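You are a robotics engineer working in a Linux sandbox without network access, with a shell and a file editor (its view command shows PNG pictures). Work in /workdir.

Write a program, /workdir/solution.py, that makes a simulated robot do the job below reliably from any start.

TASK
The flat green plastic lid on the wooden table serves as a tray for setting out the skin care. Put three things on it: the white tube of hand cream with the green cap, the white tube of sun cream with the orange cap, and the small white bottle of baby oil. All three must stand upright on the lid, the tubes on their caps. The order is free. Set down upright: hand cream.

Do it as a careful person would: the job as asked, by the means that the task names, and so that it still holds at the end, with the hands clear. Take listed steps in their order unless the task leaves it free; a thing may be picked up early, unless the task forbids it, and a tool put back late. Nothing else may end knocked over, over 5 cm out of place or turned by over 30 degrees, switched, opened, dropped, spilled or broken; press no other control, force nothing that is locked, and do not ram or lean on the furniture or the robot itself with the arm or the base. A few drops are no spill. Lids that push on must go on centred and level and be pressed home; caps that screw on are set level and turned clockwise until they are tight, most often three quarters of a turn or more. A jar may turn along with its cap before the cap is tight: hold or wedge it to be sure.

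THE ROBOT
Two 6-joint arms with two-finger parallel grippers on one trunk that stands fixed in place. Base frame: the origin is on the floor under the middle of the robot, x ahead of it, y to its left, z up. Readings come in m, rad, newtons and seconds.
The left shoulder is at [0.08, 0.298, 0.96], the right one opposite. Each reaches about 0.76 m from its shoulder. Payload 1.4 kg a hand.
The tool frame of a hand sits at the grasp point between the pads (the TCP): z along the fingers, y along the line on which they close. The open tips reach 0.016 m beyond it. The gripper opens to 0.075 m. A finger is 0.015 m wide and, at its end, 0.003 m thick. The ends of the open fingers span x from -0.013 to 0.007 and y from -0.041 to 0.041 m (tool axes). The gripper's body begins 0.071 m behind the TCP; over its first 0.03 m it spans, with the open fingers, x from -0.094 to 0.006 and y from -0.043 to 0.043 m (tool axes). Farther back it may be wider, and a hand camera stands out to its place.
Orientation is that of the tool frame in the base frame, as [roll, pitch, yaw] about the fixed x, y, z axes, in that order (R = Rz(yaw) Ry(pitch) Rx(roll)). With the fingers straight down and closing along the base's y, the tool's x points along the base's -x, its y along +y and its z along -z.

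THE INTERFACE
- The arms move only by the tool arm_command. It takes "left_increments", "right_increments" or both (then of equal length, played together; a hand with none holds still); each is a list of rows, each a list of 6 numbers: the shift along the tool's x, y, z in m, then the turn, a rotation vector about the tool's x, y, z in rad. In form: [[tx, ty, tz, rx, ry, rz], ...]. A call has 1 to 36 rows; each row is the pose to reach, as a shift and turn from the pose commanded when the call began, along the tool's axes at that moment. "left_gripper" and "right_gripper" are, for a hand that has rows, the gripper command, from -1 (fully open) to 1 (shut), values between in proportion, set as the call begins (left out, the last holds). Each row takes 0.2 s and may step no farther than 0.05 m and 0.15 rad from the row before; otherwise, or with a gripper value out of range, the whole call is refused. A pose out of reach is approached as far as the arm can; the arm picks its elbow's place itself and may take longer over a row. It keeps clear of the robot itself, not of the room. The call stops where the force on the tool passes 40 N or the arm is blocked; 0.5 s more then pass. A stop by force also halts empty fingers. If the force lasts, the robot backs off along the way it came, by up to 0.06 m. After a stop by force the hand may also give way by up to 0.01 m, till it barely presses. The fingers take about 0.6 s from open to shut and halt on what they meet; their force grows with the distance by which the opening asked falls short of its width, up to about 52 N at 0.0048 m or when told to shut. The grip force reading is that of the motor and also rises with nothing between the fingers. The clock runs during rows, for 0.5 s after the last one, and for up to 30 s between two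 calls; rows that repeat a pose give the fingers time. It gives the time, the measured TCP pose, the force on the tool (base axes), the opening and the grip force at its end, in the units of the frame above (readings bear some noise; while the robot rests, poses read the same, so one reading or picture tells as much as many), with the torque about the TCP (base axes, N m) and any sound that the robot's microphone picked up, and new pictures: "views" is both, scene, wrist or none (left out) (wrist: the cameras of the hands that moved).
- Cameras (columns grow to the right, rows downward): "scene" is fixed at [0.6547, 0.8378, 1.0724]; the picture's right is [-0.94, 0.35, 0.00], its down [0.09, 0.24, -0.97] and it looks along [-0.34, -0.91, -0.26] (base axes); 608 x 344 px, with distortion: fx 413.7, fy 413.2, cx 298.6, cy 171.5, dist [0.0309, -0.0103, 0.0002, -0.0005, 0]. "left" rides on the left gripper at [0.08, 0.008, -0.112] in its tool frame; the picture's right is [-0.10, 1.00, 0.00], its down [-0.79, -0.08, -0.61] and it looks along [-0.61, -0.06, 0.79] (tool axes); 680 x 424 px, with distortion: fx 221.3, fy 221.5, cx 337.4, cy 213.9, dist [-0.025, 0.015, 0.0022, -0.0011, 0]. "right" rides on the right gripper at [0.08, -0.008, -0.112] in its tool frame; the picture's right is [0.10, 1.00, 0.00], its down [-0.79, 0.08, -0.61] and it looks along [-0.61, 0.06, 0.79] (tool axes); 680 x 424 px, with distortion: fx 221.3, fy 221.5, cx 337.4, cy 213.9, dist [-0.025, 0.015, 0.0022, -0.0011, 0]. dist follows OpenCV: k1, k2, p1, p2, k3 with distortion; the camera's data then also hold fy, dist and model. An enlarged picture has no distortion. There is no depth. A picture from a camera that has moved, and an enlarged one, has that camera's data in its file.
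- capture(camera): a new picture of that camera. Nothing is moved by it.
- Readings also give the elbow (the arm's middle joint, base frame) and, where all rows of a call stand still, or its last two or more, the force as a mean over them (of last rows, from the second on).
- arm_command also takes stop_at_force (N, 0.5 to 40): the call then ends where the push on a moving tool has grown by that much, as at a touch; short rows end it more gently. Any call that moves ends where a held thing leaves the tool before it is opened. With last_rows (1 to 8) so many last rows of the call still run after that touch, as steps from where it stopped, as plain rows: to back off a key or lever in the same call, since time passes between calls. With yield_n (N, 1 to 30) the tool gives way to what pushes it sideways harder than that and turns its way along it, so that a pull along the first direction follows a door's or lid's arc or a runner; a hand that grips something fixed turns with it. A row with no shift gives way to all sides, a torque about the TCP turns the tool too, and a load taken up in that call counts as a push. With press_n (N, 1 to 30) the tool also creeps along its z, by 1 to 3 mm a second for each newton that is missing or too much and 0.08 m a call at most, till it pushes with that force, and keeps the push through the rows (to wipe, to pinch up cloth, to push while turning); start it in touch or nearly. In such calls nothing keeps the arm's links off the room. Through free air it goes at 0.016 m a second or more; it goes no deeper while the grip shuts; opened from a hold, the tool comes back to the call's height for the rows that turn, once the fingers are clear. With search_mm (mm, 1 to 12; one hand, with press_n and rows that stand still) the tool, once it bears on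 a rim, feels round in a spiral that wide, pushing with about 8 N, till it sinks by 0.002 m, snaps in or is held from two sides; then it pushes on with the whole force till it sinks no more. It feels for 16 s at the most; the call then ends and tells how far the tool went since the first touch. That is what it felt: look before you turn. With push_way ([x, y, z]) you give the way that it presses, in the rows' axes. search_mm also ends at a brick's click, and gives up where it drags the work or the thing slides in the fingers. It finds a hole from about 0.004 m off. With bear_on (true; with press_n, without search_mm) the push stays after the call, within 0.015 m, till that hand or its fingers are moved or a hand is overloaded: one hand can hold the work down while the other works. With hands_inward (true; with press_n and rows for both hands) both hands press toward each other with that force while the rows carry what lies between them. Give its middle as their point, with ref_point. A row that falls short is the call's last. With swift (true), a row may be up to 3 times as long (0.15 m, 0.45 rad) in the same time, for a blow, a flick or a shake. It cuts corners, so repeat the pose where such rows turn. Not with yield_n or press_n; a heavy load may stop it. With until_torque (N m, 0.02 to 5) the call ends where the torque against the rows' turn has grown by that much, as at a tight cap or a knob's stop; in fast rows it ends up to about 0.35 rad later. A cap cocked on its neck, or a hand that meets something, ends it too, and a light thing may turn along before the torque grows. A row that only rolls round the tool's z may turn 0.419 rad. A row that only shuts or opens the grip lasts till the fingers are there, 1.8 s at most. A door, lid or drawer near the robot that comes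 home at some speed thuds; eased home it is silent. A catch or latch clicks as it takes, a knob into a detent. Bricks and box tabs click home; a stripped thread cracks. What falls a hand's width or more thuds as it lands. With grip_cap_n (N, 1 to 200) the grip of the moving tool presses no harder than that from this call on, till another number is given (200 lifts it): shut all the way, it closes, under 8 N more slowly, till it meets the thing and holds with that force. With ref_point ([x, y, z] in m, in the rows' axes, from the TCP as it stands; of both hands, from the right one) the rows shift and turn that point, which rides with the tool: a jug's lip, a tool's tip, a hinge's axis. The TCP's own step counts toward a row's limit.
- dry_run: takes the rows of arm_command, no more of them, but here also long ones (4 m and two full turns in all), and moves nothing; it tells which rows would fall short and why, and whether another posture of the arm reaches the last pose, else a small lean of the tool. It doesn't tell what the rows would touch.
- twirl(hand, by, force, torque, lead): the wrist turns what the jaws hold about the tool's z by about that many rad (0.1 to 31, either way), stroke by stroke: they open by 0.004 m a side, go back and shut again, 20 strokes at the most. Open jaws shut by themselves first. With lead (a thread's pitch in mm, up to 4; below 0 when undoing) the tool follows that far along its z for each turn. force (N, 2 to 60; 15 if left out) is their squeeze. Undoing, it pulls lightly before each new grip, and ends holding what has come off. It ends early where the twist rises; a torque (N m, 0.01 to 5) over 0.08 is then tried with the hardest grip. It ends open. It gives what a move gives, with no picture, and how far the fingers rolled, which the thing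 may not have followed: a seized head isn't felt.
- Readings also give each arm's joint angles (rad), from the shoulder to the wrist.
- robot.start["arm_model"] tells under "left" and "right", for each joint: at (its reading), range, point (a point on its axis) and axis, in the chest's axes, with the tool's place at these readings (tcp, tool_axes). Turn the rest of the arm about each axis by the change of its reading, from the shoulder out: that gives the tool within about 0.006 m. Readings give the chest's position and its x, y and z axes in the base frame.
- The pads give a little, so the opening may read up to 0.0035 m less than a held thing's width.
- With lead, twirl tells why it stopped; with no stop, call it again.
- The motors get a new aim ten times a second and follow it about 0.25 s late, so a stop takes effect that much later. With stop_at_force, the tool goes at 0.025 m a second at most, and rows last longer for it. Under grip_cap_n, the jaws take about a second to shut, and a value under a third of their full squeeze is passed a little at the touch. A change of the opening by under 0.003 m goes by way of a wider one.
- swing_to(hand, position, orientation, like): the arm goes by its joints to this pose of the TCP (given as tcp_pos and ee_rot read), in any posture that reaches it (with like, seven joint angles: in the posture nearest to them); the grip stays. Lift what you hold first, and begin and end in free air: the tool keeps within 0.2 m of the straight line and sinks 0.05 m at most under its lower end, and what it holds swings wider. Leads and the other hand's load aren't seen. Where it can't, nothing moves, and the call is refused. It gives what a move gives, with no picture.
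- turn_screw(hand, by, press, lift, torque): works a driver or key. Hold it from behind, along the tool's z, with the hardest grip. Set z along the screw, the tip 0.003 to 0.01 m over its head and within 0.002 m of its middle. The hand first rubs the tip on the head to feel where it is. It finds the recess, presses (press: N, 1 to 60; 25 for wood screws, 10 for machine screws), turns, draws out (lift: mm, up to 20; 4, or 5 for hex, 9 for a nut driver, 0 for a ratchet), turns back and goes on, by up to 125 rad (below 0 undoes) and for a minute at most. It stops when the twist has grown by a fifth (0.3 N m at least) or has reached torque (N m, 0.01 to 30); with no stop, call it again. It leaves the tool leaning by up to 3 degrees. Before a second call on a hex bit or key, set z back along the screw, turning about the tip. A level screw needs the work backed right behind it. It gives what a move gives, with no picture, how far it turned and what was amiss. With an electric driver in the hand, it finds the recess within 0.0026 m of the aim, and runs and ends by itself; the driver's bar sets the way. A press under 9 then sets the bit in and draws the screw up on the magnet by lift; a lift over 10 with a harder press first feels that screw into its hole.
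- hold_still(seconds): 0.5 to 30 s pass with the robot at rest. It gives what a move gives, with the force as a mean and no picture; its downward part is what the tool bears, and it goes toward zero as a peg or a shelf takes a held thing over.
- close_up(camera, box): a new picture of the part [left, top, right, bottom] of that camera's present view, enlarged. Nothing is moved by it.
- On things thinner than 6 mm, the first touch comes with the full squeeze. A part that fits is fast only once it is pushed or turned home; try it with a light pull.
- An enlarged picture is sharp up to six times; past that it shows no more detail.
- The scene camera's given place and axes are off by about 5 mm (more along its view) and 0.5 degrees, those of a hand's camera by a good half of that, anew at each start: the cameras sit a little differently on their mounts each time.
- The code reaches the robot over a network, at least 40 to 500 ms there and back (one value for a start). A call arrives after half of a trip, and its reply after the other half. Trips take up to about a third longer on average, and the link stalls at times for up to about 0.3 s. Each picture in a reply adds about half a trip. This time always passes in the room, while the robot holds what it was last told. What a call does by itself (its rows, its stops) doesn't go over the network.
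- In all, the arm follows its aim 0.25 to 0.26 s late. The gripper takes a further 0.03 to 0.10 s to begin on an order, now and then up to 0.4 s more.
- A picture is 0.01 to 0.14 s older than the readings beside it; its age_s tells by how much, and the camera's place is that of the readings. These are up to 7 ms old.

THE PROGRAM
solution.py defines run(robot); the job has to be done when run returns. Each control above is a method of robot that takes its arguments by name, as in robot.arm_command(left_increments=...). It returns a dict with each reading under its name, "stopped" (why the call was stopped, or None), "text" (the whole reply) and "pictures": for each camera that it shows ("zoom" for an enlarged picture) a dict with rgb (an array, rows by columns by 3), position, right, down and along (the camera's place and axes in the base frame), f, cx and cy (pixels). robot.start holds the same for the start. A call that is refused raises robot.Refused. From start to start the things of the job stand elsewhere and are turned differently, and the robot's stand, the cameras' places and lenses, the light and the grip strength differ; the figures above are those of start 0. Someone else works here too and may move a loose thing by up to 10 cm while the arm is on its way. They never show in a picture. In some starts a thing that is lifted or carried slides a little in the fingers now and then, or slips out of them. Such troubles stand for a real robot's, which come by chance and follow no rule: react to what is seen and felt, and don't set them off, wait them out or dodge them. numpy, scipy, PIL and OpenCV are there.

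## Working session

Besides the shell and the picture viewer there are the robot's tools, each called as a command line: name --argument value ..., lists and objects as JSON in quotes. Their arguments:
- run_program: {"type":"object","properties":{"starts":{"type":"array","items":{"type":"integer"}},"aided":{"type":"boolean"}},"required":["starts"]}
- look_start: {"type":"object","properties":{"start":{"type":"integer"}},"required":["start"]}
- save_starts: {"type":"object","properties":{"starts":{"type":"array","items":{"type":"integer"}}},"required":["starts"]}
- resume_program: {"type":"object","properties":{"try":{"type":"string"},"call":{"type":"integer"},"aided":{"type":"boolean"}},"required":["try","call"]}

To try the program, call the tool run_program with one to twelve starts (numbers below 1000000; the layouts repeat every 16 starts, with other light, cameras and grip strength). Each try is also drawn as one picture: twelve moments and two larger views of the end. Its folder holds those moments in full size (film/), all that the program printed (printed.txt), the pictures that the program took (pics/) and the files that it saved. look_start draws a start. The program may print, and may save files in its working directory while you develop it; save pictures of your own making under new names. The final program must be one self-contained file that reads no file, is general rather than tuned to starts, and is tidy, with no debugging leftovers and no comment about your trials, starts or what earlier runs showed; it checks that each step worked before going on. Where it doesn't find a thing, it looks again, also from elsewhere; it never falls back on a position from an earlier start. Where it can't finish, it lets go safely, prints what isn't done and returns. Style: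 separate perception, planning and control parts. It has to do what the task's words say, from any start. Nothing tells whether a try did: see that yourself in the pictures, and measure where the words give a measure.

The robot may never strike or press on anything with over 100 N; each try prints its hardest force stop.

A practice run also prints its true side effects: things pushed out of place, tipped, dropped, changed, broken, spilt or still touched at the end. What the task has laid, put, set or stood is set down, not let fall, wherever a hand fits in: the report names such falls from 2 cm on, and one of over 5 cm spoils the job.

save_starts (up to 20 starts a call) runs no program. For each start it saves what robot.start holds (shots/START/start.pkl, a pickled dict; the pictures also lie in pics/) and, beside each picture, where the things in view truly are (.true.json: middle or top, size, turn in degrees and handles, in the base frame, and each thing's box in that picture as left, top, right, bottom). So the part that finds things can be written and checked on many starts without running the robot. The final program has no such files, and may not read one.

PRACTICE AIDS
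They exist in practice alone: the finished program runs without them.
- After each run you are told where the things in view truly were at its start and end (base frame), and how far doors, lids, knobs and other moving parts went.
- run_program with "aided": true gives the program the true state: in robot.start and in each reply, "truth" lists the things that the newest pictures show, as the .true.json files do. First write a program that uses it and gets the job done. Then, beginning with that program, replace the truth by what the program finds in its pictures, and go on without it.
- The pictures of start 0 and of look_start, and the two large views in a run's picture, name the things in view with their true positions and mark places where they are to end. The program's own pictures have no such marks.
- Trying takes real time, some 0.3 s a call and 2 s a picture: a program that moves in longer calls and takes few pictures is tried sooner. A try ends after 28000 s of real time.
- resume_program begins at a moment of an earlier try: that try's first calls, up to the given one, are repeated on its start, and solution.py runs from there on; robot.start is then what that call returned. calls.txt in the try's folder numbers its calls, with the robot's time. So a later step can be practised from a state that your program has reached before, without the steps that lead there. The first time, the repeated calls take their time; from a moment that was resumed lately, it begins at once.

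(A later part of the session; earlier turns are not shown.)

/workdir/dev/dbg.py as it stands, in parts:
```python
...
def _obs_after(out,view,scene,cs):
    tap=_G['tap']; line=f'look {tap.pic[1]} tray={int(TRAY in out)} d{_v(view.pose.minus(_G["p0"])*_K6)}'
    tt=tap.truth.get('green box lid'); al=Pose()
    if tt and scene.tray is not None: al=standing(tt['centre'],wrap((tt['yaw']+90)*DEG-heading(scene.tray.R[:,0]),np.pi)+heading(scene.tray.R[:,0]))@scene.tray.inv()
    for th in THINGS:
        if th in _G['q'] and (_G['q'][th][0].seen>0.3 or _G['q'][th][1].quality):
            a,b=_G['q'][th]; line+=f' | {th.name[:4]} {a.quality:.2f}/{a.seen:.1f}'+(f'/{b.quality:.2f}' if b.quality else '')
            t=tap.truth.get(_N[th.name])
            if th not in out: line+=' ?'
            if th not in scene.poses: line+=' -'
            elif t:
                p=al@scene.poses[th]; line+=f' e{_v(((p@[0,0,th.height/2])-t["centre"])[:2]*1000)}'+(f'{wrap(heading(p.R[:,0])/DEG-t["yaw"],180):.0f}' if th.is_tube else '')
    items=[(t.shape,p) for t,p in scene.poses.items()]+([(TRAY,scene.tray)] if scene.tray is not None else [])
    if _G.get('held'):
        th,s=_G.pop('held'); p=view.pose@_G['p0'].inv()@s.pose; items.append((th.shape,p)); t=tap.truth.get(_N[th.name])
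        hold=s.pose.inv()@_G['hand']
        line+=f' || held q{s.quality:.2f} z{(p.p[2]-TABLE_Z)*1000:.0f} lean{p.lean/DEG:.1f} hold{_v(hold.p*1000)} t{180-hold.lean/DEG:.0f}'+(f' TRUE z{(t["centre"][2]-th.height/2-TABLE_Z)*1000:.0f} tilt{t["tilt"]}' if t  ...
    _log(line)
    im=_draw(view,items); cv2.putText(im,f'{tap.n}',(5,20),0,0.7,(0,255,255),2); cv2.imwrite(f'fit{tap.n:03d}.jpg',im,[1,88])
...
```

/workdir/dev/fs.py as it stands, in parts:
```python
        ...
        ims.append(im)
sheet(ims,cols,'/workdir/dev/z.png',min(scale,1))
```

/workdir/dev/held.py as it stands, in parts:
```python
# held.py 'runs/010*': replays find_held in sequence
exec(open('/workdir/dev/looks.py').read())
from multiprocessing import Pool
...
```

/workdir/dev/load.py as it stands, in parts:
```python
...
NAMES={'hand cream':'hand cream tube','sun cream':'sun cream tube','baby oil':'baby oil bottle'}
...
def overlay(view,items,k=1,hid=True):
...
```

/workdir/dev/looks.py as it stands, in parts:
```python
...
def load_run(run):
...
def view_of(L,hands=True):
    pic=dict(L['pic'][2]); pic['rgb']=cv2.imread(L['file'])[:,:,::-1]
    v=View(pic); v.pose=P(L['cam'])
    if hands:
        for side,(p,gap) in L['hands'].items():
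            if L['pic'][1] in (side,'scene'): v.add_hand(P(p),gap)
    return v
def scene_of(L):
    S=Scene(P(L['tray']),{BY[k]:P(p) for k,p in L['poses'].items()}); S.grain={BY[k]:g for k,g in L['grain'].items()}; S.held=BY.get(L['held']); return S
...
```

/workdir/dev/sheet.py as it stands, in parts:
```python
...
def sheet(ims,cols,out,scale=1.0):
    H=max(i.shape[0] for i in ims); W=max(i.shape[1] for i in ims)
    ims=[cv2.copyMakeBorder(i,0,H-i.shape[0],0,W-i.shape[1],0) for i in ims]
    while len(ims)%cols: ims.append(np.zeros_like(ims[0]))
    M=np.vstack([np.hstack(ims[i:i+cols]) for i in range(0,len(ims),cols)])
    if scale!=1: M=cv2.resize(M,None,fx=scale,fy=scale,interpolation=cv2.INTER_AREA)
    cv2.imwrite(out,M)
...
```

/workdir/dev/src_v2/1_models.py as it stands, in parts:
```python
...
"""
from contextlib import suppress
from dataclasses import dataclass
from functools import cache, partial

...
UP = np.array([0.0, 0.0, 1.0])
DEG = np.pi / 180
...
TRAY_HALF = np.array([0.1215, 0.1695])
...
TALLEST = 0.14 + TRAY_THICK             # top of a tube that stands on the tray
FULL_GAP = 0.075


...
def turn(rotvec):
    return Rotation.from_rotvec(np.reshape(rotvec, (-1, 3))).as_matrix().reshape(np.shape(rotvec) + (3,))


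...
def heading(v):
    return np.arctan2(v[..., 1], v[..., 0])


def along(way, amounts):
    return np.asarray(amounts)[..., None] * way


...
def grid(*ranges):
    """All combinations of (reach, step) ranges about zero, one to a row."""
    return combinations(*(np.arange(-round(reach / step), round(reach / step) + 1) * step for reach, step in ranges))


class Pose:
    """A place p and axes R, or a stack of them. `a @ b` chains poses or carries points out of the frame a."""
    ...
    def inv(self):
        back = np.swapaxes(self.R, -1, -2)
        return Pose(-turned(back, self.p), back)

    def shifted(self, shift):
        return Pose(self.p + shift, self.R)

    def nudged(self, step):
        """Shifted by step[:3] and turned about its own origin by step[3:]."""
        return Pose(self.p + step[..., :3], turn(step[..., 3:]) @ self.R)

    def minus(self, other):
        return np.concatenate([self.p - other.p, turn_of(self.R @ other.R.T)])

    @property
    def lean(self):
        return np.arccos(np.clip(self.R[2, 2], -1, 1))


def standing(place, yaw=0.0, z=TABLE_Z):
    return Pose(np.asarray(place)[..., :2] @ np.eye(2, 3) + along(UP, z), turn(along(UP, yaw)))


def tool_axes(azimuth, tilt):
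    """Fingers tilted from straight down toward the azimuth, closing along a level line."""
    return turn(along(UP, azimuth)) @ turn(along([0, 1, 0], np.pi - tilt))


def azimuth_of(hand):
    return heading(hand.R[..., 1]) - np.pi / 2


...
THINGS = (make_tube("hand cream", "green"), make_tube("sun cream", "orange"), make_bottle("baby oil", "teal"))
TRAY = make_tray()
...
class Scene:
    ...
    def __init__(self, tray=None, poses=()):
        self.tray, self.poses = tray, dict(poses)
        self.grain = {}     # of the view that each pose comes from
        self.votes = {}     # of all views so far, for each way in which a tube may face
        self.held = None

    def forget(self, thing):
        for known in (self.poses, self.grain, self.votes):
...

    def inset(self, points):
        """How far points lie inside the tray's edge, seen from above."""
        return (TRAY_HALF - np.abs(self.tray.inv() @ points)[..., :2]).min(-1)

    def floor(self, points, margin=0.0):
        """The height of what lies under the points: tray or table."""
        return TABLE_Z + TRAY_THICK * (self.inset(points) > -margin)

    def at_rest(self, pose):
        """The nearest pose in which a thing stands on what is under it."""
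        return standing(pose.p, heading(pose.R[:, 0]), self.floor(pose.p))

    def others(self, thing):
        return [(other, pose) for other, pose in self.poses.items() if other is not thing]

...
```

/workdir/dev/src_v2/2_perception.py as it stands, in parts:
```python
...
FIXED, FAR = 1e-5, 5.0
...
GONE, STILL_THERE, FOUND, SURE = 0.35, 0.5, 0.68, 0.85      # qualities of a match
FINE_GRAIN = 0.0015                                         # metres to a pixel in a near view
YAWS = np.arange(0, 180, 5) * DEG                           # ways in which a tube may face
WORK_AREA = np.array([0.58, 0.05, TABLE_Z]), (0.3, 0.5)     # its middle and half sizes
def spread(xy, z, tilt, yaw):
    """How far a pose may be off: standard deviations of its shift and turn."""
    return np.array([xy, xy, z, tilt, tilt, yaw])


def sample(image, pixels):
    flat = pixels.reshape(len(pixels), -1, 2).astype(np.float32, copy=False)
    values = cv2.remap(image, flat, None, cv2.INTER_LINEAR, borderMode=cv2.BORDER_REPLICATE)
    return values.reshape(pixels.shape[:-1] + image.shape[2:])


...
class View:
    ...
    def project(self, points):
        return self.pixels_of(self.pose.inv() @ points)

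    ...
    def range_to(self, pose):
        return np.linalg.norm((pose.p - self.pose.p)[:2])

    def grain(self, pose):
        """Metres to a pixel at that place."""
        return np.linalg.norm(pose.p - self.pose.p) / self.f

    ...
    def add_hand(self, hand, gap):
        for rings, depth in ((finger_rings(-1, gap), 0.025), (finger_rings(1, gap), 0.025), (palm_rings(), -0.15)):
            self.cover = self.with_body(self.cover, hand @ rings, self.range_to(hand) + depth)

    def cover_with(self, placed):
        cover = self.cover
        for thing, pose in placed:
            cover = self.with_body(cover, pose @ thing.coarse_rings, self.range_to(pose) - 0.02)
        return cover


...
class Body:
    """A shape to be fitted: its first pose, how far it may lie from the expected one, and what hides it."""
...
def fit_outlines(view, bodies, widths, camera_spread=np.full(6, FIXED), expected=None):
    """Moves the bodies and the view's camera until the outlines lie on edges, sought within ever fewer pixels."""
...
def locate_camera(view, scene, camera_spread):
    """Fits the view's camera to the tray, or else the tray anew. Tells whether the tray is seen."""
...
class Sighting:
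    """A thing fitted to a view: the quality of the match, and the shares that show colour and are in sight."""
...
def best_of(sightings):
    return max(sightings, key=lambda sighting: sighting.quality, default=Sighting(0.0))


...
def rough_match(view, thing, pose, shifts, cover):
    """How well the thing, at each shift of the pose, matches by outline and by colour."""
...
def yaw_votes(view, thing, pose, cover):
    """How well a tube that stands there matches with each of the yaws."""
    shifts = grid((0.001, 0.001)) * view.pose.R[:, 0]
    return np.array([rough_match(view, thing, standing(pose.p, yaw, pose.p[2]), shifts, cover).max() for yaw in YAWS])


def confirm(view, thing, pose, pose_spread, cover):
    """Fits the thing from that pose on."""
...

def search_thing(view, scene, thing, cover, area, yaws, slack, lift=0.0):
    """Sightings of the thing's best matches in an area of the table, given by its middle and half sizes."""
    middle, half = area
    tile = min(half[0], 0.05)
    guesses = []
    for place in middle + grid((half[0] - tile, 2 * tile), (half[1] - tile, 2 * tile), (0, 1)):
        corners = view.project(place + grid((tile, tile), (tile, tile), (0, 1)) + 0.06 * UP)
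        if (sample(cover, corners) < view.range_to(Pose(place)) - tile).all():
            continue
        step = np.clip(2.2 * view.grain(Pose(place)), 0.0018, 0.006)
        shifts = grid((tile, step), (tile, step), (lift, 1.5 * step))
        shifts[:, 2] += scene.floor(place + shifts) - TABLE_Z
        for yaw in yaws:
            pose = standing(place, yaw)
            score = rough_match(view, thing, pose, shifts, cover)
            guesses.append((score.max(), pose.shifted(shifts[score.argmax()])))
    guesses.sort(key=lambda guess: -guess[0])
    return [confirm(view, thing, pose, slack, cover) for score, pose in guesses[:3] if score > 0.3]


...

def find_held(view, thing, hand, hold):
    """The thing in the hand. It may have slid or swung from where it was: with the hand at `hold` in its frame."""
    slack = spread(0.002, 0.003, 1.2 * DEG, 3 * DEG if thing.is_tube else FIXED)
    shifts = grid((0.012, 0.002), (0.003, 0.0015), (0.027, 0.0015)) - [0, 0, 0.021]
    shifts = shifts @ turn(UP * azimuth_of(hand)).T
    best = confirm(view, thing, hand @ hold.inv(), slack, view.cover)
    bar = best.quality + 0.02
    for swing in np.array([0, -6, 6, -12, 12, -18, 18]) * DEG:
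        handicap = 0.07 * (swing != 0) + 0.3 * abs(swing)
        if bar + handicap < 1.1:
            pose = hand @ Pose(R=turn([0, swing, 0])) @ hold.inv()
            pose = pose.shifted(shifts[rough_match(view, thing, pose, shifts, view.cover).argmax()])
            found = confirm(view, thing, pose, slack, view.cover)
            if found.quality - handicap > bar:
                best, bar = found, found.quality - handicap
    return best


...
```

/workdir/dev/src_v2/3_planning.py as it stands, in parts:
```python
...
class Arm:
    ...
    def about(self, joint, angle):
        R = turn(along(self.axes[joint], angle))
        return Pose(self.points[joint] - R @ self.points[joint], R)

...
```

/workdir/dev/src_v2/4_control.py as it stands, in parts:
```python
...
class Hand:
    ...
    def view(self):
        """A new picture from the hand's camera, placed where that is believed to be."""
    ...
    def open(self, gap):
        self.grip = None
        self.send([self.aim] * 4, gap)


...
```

```bash
cd /workdir && cat > /tmp/edit.py <<'E'
import re
def sub(f,a,b,n=1):
    s=open(f).read()
    assert s.count(a)>=1,(f,a)
    assert n is None or s.count(a)==n,(f,a,s.count(a))
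    open(f,'w').write(s.replace(a,b))
E
cat > /tmp/e1.py <<'E'
exec(open('/tmp/edit.py').read())
f='src/1_models.py'
sub(f,"""FULL_GAP = 0.075
""","""WAIST = 0.068                           # from a thing's foot to its middle
FULL_GAP = 0.075
""")
sub(f,"""    @property
    def lean(self):
        return np.arccos(np.clip(self.R[2, 2], -1, 1))
""",'''    @property
    def yaw(self):
        return heading(self.R[..., 0])

    @property
    def lean(self):
        return np.arccos(np.clip(self.R[..., 2, 2], -1, 1))

    @property
    def lies(self):
        return self.lean > 50 * DEG

    @property
    def place(self):
        """Where a thing with this pose is: its foot if it stands, its middle if it lies."""
        return self.p + along(self.R[..., 2], WAIST * self.lies)
''')
sub(f,'''        self.held = None

    def forget''','''        self.upset = set()  # things that have gone missing, and so may have fallen over
        self.table = np.array([-TRAY_HALF, TRAY_HALF])  # corners, in the tray's frame, of what is known to be table
        self.held = None

    def with_poses(self, poses):
        scene = copy(self)
        scene.poses = {**self.poses, **poses}
        return scene

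    def forget''')
sub(f,"from contextlib import suppress\n","from contextlib import suppress\nfrom copy import copy\n")
sub(f,'''    def inset(self''','''    def miss(self, thing):
        self.forget(thing)
        self.upset.add(thing)

    def widen_table(self, place):
        spot = (self.tray.inv() @ place)[:2]
        self.table = np.array([np.minimum(self.table[0], spot - 0.02), np.maximum(self.table[1], spot + 0.02)])

    def over_table(self, points):
        spots = (self.tray.inv() @ points)[..., :2]
        return ((spots >= self.table[0]) & (spots <= self.table[1])).all(-1)

    def inset(self''')
sub(f,'''    def at_rest(self, pose):
        """The nearest pose in which a thing stands on what is under it."""
        return standing(pose.p, heading(pose.R[:, 0]), self.floor(pose.p))
''','''    def resting(self, thing, place, yaw, lies):
        """The pose in which the thing stands at that place, or else lies there, sloping as its weight makes it."""
        if not lies:
            return standing(place, yaw, self.floor(place))
        tipped = turn(along([1, 0, 0], np.arange(72, 115) * DEG))
        poses = standing(place, yaw, 0.0) @ Pose(R=tipped) @ Pose(-WAIST * UP)
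        points = poses @ thing.skin
        heights = (self.floor(points) - points[..., 2]).max(1)
        return poses[heights.argmin()].shifted(heights.min() * UP)

    def at_rest(self, thing, pose):
        return self.resting(thing, pose.place, pose.yaw, pose.lies)
''')

f='src/2_perception.py'
sub(f,"np.linalg.norm((pose.p - self.pose.p)[:2])","np.linalg.norm((pose.place - self.pose.p)[:2])")
sub(f,"np.linalg.norm(pose.p - self.pose.p) / self.f","np.linalg.norm(pose.place - self.pose.p) / self.f")
sub(f,"self.range_to(hand) + depth","self.range_to(Pose(hand.p)) + depth")
a=open(f).read(); i=a.index("def search_thing"); j=a.index("def find_held")
a=a[:i]+'''def search_thing(view, scene, thing, cover, area, yaws, lies, slack, lift=0.0):
    """Sightings of the thing's best matches in an area of the table, given by its middle and half sizes."""
    middle, half = area
    tile = min(half[0], 0.05)
    guesses = []
    for place in middle + grid((half[0] - tile, 2 * tile), (half[1] - tile, 2 * tile), (0, 1)):
        corners = view.project(place + grid((tile, tile), (tile, tile), (0, 1)) + (not lies) * 0.06 * UP)
        if (sample(cover, corners) < view.range_to(Pose(place)) - tile).all():
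            continue
        step = np.clip(2.2 * view.grain(Pose(place)), 0.0018, 0.006)
        shifts = grid((tile, step), (tile, step), (lift, 1.5 * step))
        shifts[:, 2] += scene.floor(place + shifts) - scene.floor(place)
        for yaw in yaws:
            pose = scene.resting(thing, place, yaw, lies)
            score = rough_match(view, thing, pose, shifts, cover)
            guesses.append((score.max(), pose.shifted(shifts[score.argmax()])))
    guesses.sort(key=lambda guess: -guess[0])
    return [confirm(view, thing, scene.at_rest(thing, pose) if lies else pose, slack, cover)
            for score, pose in guesses[:10 if lies else 3] if score > 0.3]


def find_thing(view, scene, thing, camera_spread):
    """Looks for the thing where it was, and then round about. Gives the sightings for both."""
    known, cover = scene.poses.get(thing), view.cover_with(scene.others(thing))
    search = partial(search_thing, view, scene, thing, cover)
    slack = spread(0.006, camera_spread[2], camera_spread[3], 12 * DEG if thing.is_tube else FIXED)
    lying_slack = spread(0.006, camera_spread[2], max(camera_spread[3], 1.5 * DEG), 5 * DEG)
    yaws = YAWS[::3] if thing.is_tube else [0.0]

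    def refine(pose):
        nearby = pose.place, (0.018, 0.018)
        if pose.lies:
            found = best_of(search(nearby, pose.yaw + np.arange(-9, 10, 3) * DEG, True, lying_slack, camera_spread[2]))
        else:
            found = best_of(search(nearby, yaws, False, slack, camera_spread[2]))
            if thing.is_tube and found.quality:
                yaw = YAWS[yaw_votes(view, thing, found.pose, cover).argmax()]
                found = best_of([found, confirm(view, thing, standing(found.pose.p, yaw, found.pose.p[2]), slack, cover)])
        kept = confirm(view, thing, pose, lying_slack if pose.lies else slack, cover)
        return kept if kept.quality + 0.04 > found.quality else found

    there = Sighting(0.0) if known is None else refine(known)
    if there.quality > (SURE if thing in scene.upset else FOUND):
        return there, Sighting(0.0)
    area = WORK_AREA if known is None else (known.place, (0.15, 0.15))
    found = search(area, yaws[::3], False, slack)
    if thing in scene.upset:
        found += search(area, np.arange(0, 360, 8) * DEG, True, lying_slack)
    elsewhere = best_of(sighting for sighting in found if sighting.colour > 0.3 or not thing.is_tube)
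    return there, refine(scene.at_rest(thing, elsewhere.pose)) if elsewhere.quality > STILL_THERE else Sighting(0.0)


def remember(view, scene, thing, body):
    """Takes over the fitted place unless a much nearer view has told it. A tube's yaw is voted on by all views."""
    grain = view.grain(body.pose) / max(body.seen, 0.1) ** 2
    if grain < 2 * scene.grain.get(thing, np.inf):
        scene.poses[thing], scene.grain[thing] = scene.at_rest(thing, body.pose), grain
        scene.widen_table(body.pose.place)
    if thing.is_tube and not body.pose.lies:
        scene.votes[thing] = 0.85 * scene.votes.get(thing, 0) + yaw_votes(view, thing, body.pose, body.cover)
        scene.poses[thing] = scene.resting(thing, scene.poses[thing].p, YAWS[scene.votes[thing].argmax()], False)


def observe(view, scene, camera_spread):
    """Updates the scene from the view, and the view's pose from the scene. Gives what is seen."""
    expected = view.pose
    tray_seen = locate_camera(view, scene, camera_spread)
    if scene.tray is None:
        return []
    sighted, bodies = scene.with_poses({}), {}
    for thing in THINGS:
        if thing is scene.held:
            continue
        known = scene.poses.get(thing)
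        there, elsewhere = find_thing(view, sighted, thing, spread(0, 0.002, 0.6 * DEG, 0) if tray_seen else camera_spread)
        better = elsewhere.quality > max(FOUND, there.quality + 0.2) and elsewhere.seen > (0.55 if known is None else 0.8)
        if better and (there.quality < STILL_THERE or view.grain(elsewhere.pose) < FINE_GRAIN):
            there = elsewhere
        elif there.quality < STILL_THERE:
            if there.seen > 0.8 and there.quality < GONE and view.grain(known) < FINE_GRAIN:
                scene.miss(thing)
            continue
        rest = sighted.poses[thing] = scene.at_rest(thing, there.pose)
        moved = np.inf if known is None or known.lies != rest.lies else np.linalg.norm((rest.place - known.place)[:2])
        stayed = moved < 0.02
        if stayed and there.seen < 0.7 and moved > 0.008:
            continue    # too little of it is seen to overrule what is known
        if not stayed:
            scene.forget(thing)
        bodies[thing] = Body(thing.shape, there.pose, spread(0.005 if stayed else 0.02, FIXED, FIXED, 15 * DEG),
                             view.cover_with(sighted.others(thing)),
                             scene.resting(thing, known.place, rest.yaw, rest.lies) if stayed else rest)
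    if tray_seen:
        bodies[TRAY] = Body(TRAY, scene.tray, np.full(6, FIXED), view.cover_with(sighted.poses.items()))
    fit_outlines(view, list(bodies.values()), (3, 2, 2, 1.5), camera_spread, expected)
    for thing in bodies.keys() - {TRAY}:
        remember(view, scene, thing, bodies[thing])
    return list(bodies)


'''+a[j:]
open(f,'w').write(a)
E
python3 /tmp/e1.py && cat > dev/lie1.py <<'E'
# lie1.py run... : replay the last looks with the lying thing unknown and upset
exec(open('/workdir/dev/looks.py').read())
ims=[]
for run in sys.argv[1:]:
    Ls=[L for L in load_run(run) if any(t['tilt']>60 for t in L['truth'].values())][:6]
    for L in Ls:
        th=[t for t in THINGS if L['truth'].get(NAMES[t.name],{}).get('tilt',0)>60][0]; tr=L['truth'][NAMES[th.name]]
        v=view_of(L); S=scene_of(L); S.miss(th); S.held=None; Q={}; old=find_thing
        def ft(view,scene,thing,*a):
            Q[thing]=old(view,scene,thing,*a); return Q[thing]
        find_thing=ft; t0=time.time(); got=observe(v,S,L['spread']); find_thing=old
        e=Q[th][1]; p=S.poses.get(th)
        lid=L['truth']['green box lid']['centre']
        print(run[5:],L['n'],L['pic'][1],th.name,f'q{e.quality:.2f} col{e.colour:.2f} seen{e.seen:.2f} {time.time()-t0:.1f}s',None if p is None else (f'lean{p.lean/DEG:.0f}/{tr["tilt"]} dir{heading(p.R[:,2])/DEG:.0f}',((p@[0,0,th.height/2])-tr['centre']-(S.tray.p-lid)*[1,1,0])*1000),flush=True)
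        im=overlay(v,[(th.shape,p or e.pose)],1,False); cv2.putText(im,f'{run[9:]} {L["n"]}',(5,20),0,0.7,(0,255,255),2); ims.append(im)
sheet(ims,4,'/workdir/dev/z.png',0.7)
E
timeout 500 python3 dev/lie1.py runs/012_start0 runs/012_start3 runs/012_start9 runs/011_start17
```

```text
Traceback (most recent call last):
  File "/workdir/dev/lie1.py", line 5, in <module>
    Ls=[L for L in load_run(run) if any(t['tilt']>60 for t in L['truth'].values())][:6]
                                    ~~~^^^^^^^^^^^^^^^^^^^^^^^^^^^^^^^^^^^^^^^^^^^
  File "/workdir/dev/lie1.py", line 5, in <genexpr>
    Ls=[L for L in load_run(run) if any(t['tilt']>60 for t in L['truth'].values())][:6]
                                        ~^^^^^^^^
KeyError: 'tilt'
```

```bash
cd /workdir && sed -i "s/any(t\['tilt'\]>60/any(t.get('tilt',0)>60/" dev/lie1.py && timeout 550 python3 dev/lie1.py runs/012_start0 runs/012_start3 runs/012_start9 runs/011_start17
```

```text
012_start0 95 left sun cream q1.18 col0.92 seen1.00 10.8s ('lean101/99 dir-102', array([-3. ,  1.2,  1.4]))
012_start0 98 right sun cream q1.14 col0.86 seen0.84 14.8s ('lean101/99 dir-101', array([ 0.3, -0.5,  1.4]))
012_start0 99 scene sun cream q0.85 col0.75 seen1.00 19.5s ('lean101/99 dir90', array([ 15.5, 129.6,   1.4]))
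012_start0 102 left sun cream q1.21 col1.05 seen1.00 17.8s ('lean101/99 dir-102', array([-2.3,  1.6,  1.4]))
012_start0 105 right sun cream q1.21 col0.95 seen1.00 16.7s ('lean101/99 dir-102', array([-0.2,  0.4,  1.4]))
012_start0 106 scene sun cream q0.73 col0.74 seen1.00 22.2s ('lean101/99 dir90', array([ 15.8, 133.1,   1.4]))
012_start3 39 left baby oil q0.96 col0.23 seen1.00 14.5s ('lean90/90 dir95', array([1.2, 3.2, 0. ]))
012_start3 42 right baby oil q0.77 col0.11 seen0.91 10.8s ('lean90/90 dir95', array([1.3, 6.2, 0. ]))
012_start3 43 scene baby oil q0.97 col0.52 seen0.92 13.2s ('lean90/90 dir95', array([0.7, 1.6, 0. ]))
012_start3 46 left baby oil q0.97 col0.35 seen1.00 11.8s ('lean90/90 dir95', array([1.2, 2.8, 0. ]))
012_start3 49 right baby oil q0.70 col0.00 seen0.50 13.9s None
012_start3 50 scene baby oil q0.97 col0.52 seen0.92 15.6s ('lean90/90 dir95', array([0.6, 1.6, 0. ]))
012_start9 38 left sun cream q1.16 col1.09 seen0.90 15.4s ('lean101/99 dir113', array([-0.5, -0.9,  1.4]))
012_start9 41 right sun cream q0.80 col0.03 seen0.53 14.0s None
012_start9 42 scene sun cream q1.22 col1.11 seen1.00 13.3s ('lean101/99 dir114', array([-0.2, -1.1,  1.4]))
012_start9 45 left sun cream q1.21 col1.14 seen1.00 13.8s ('lean101/99 dir114', array([-0.3, -1.3,  1.4]))
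012_start9 48 right sun cream q0.80 col0.07 seen0.55 14.8s ('lean101/99 dir111', array([ 0.2, -2.8,  1.4]))
012_start9 49 scene sun cream q1.22 col1.11 seen1.00 14.4s ('lean101/99 dir114', array([-0.2, -1. ,  1.4]))
011_start17 30 left baby oil q1.10 col0.88 seen1.00 15.1s ('lean90/89 dir-13', array([1.3, 1. , 0. ]))
011_start17 33 left baby oil q1.13 col0.90 seen1.00 14.1s ('lean90/89 dir-13', array([1.4, 1.2, 0. ]))
011_start17 36 right baby oil q0.59 col0.00 seen1.00 12.6s None
011_start17 37 scene baby oil q1.13 col0.68 seen1.00 10.9s ('lean90/89 dir-14', array([1.8, 0.4, 0. ]))
011_start17 40 left baby oil q1.16 col0.92 seen1.00 11.7s ('lean90/89 dir-13', array([1.3, 1.4, 0. ]))
011_start17 43 right baby oil q0.52 col0.00 seen1.00 10.3s None
```

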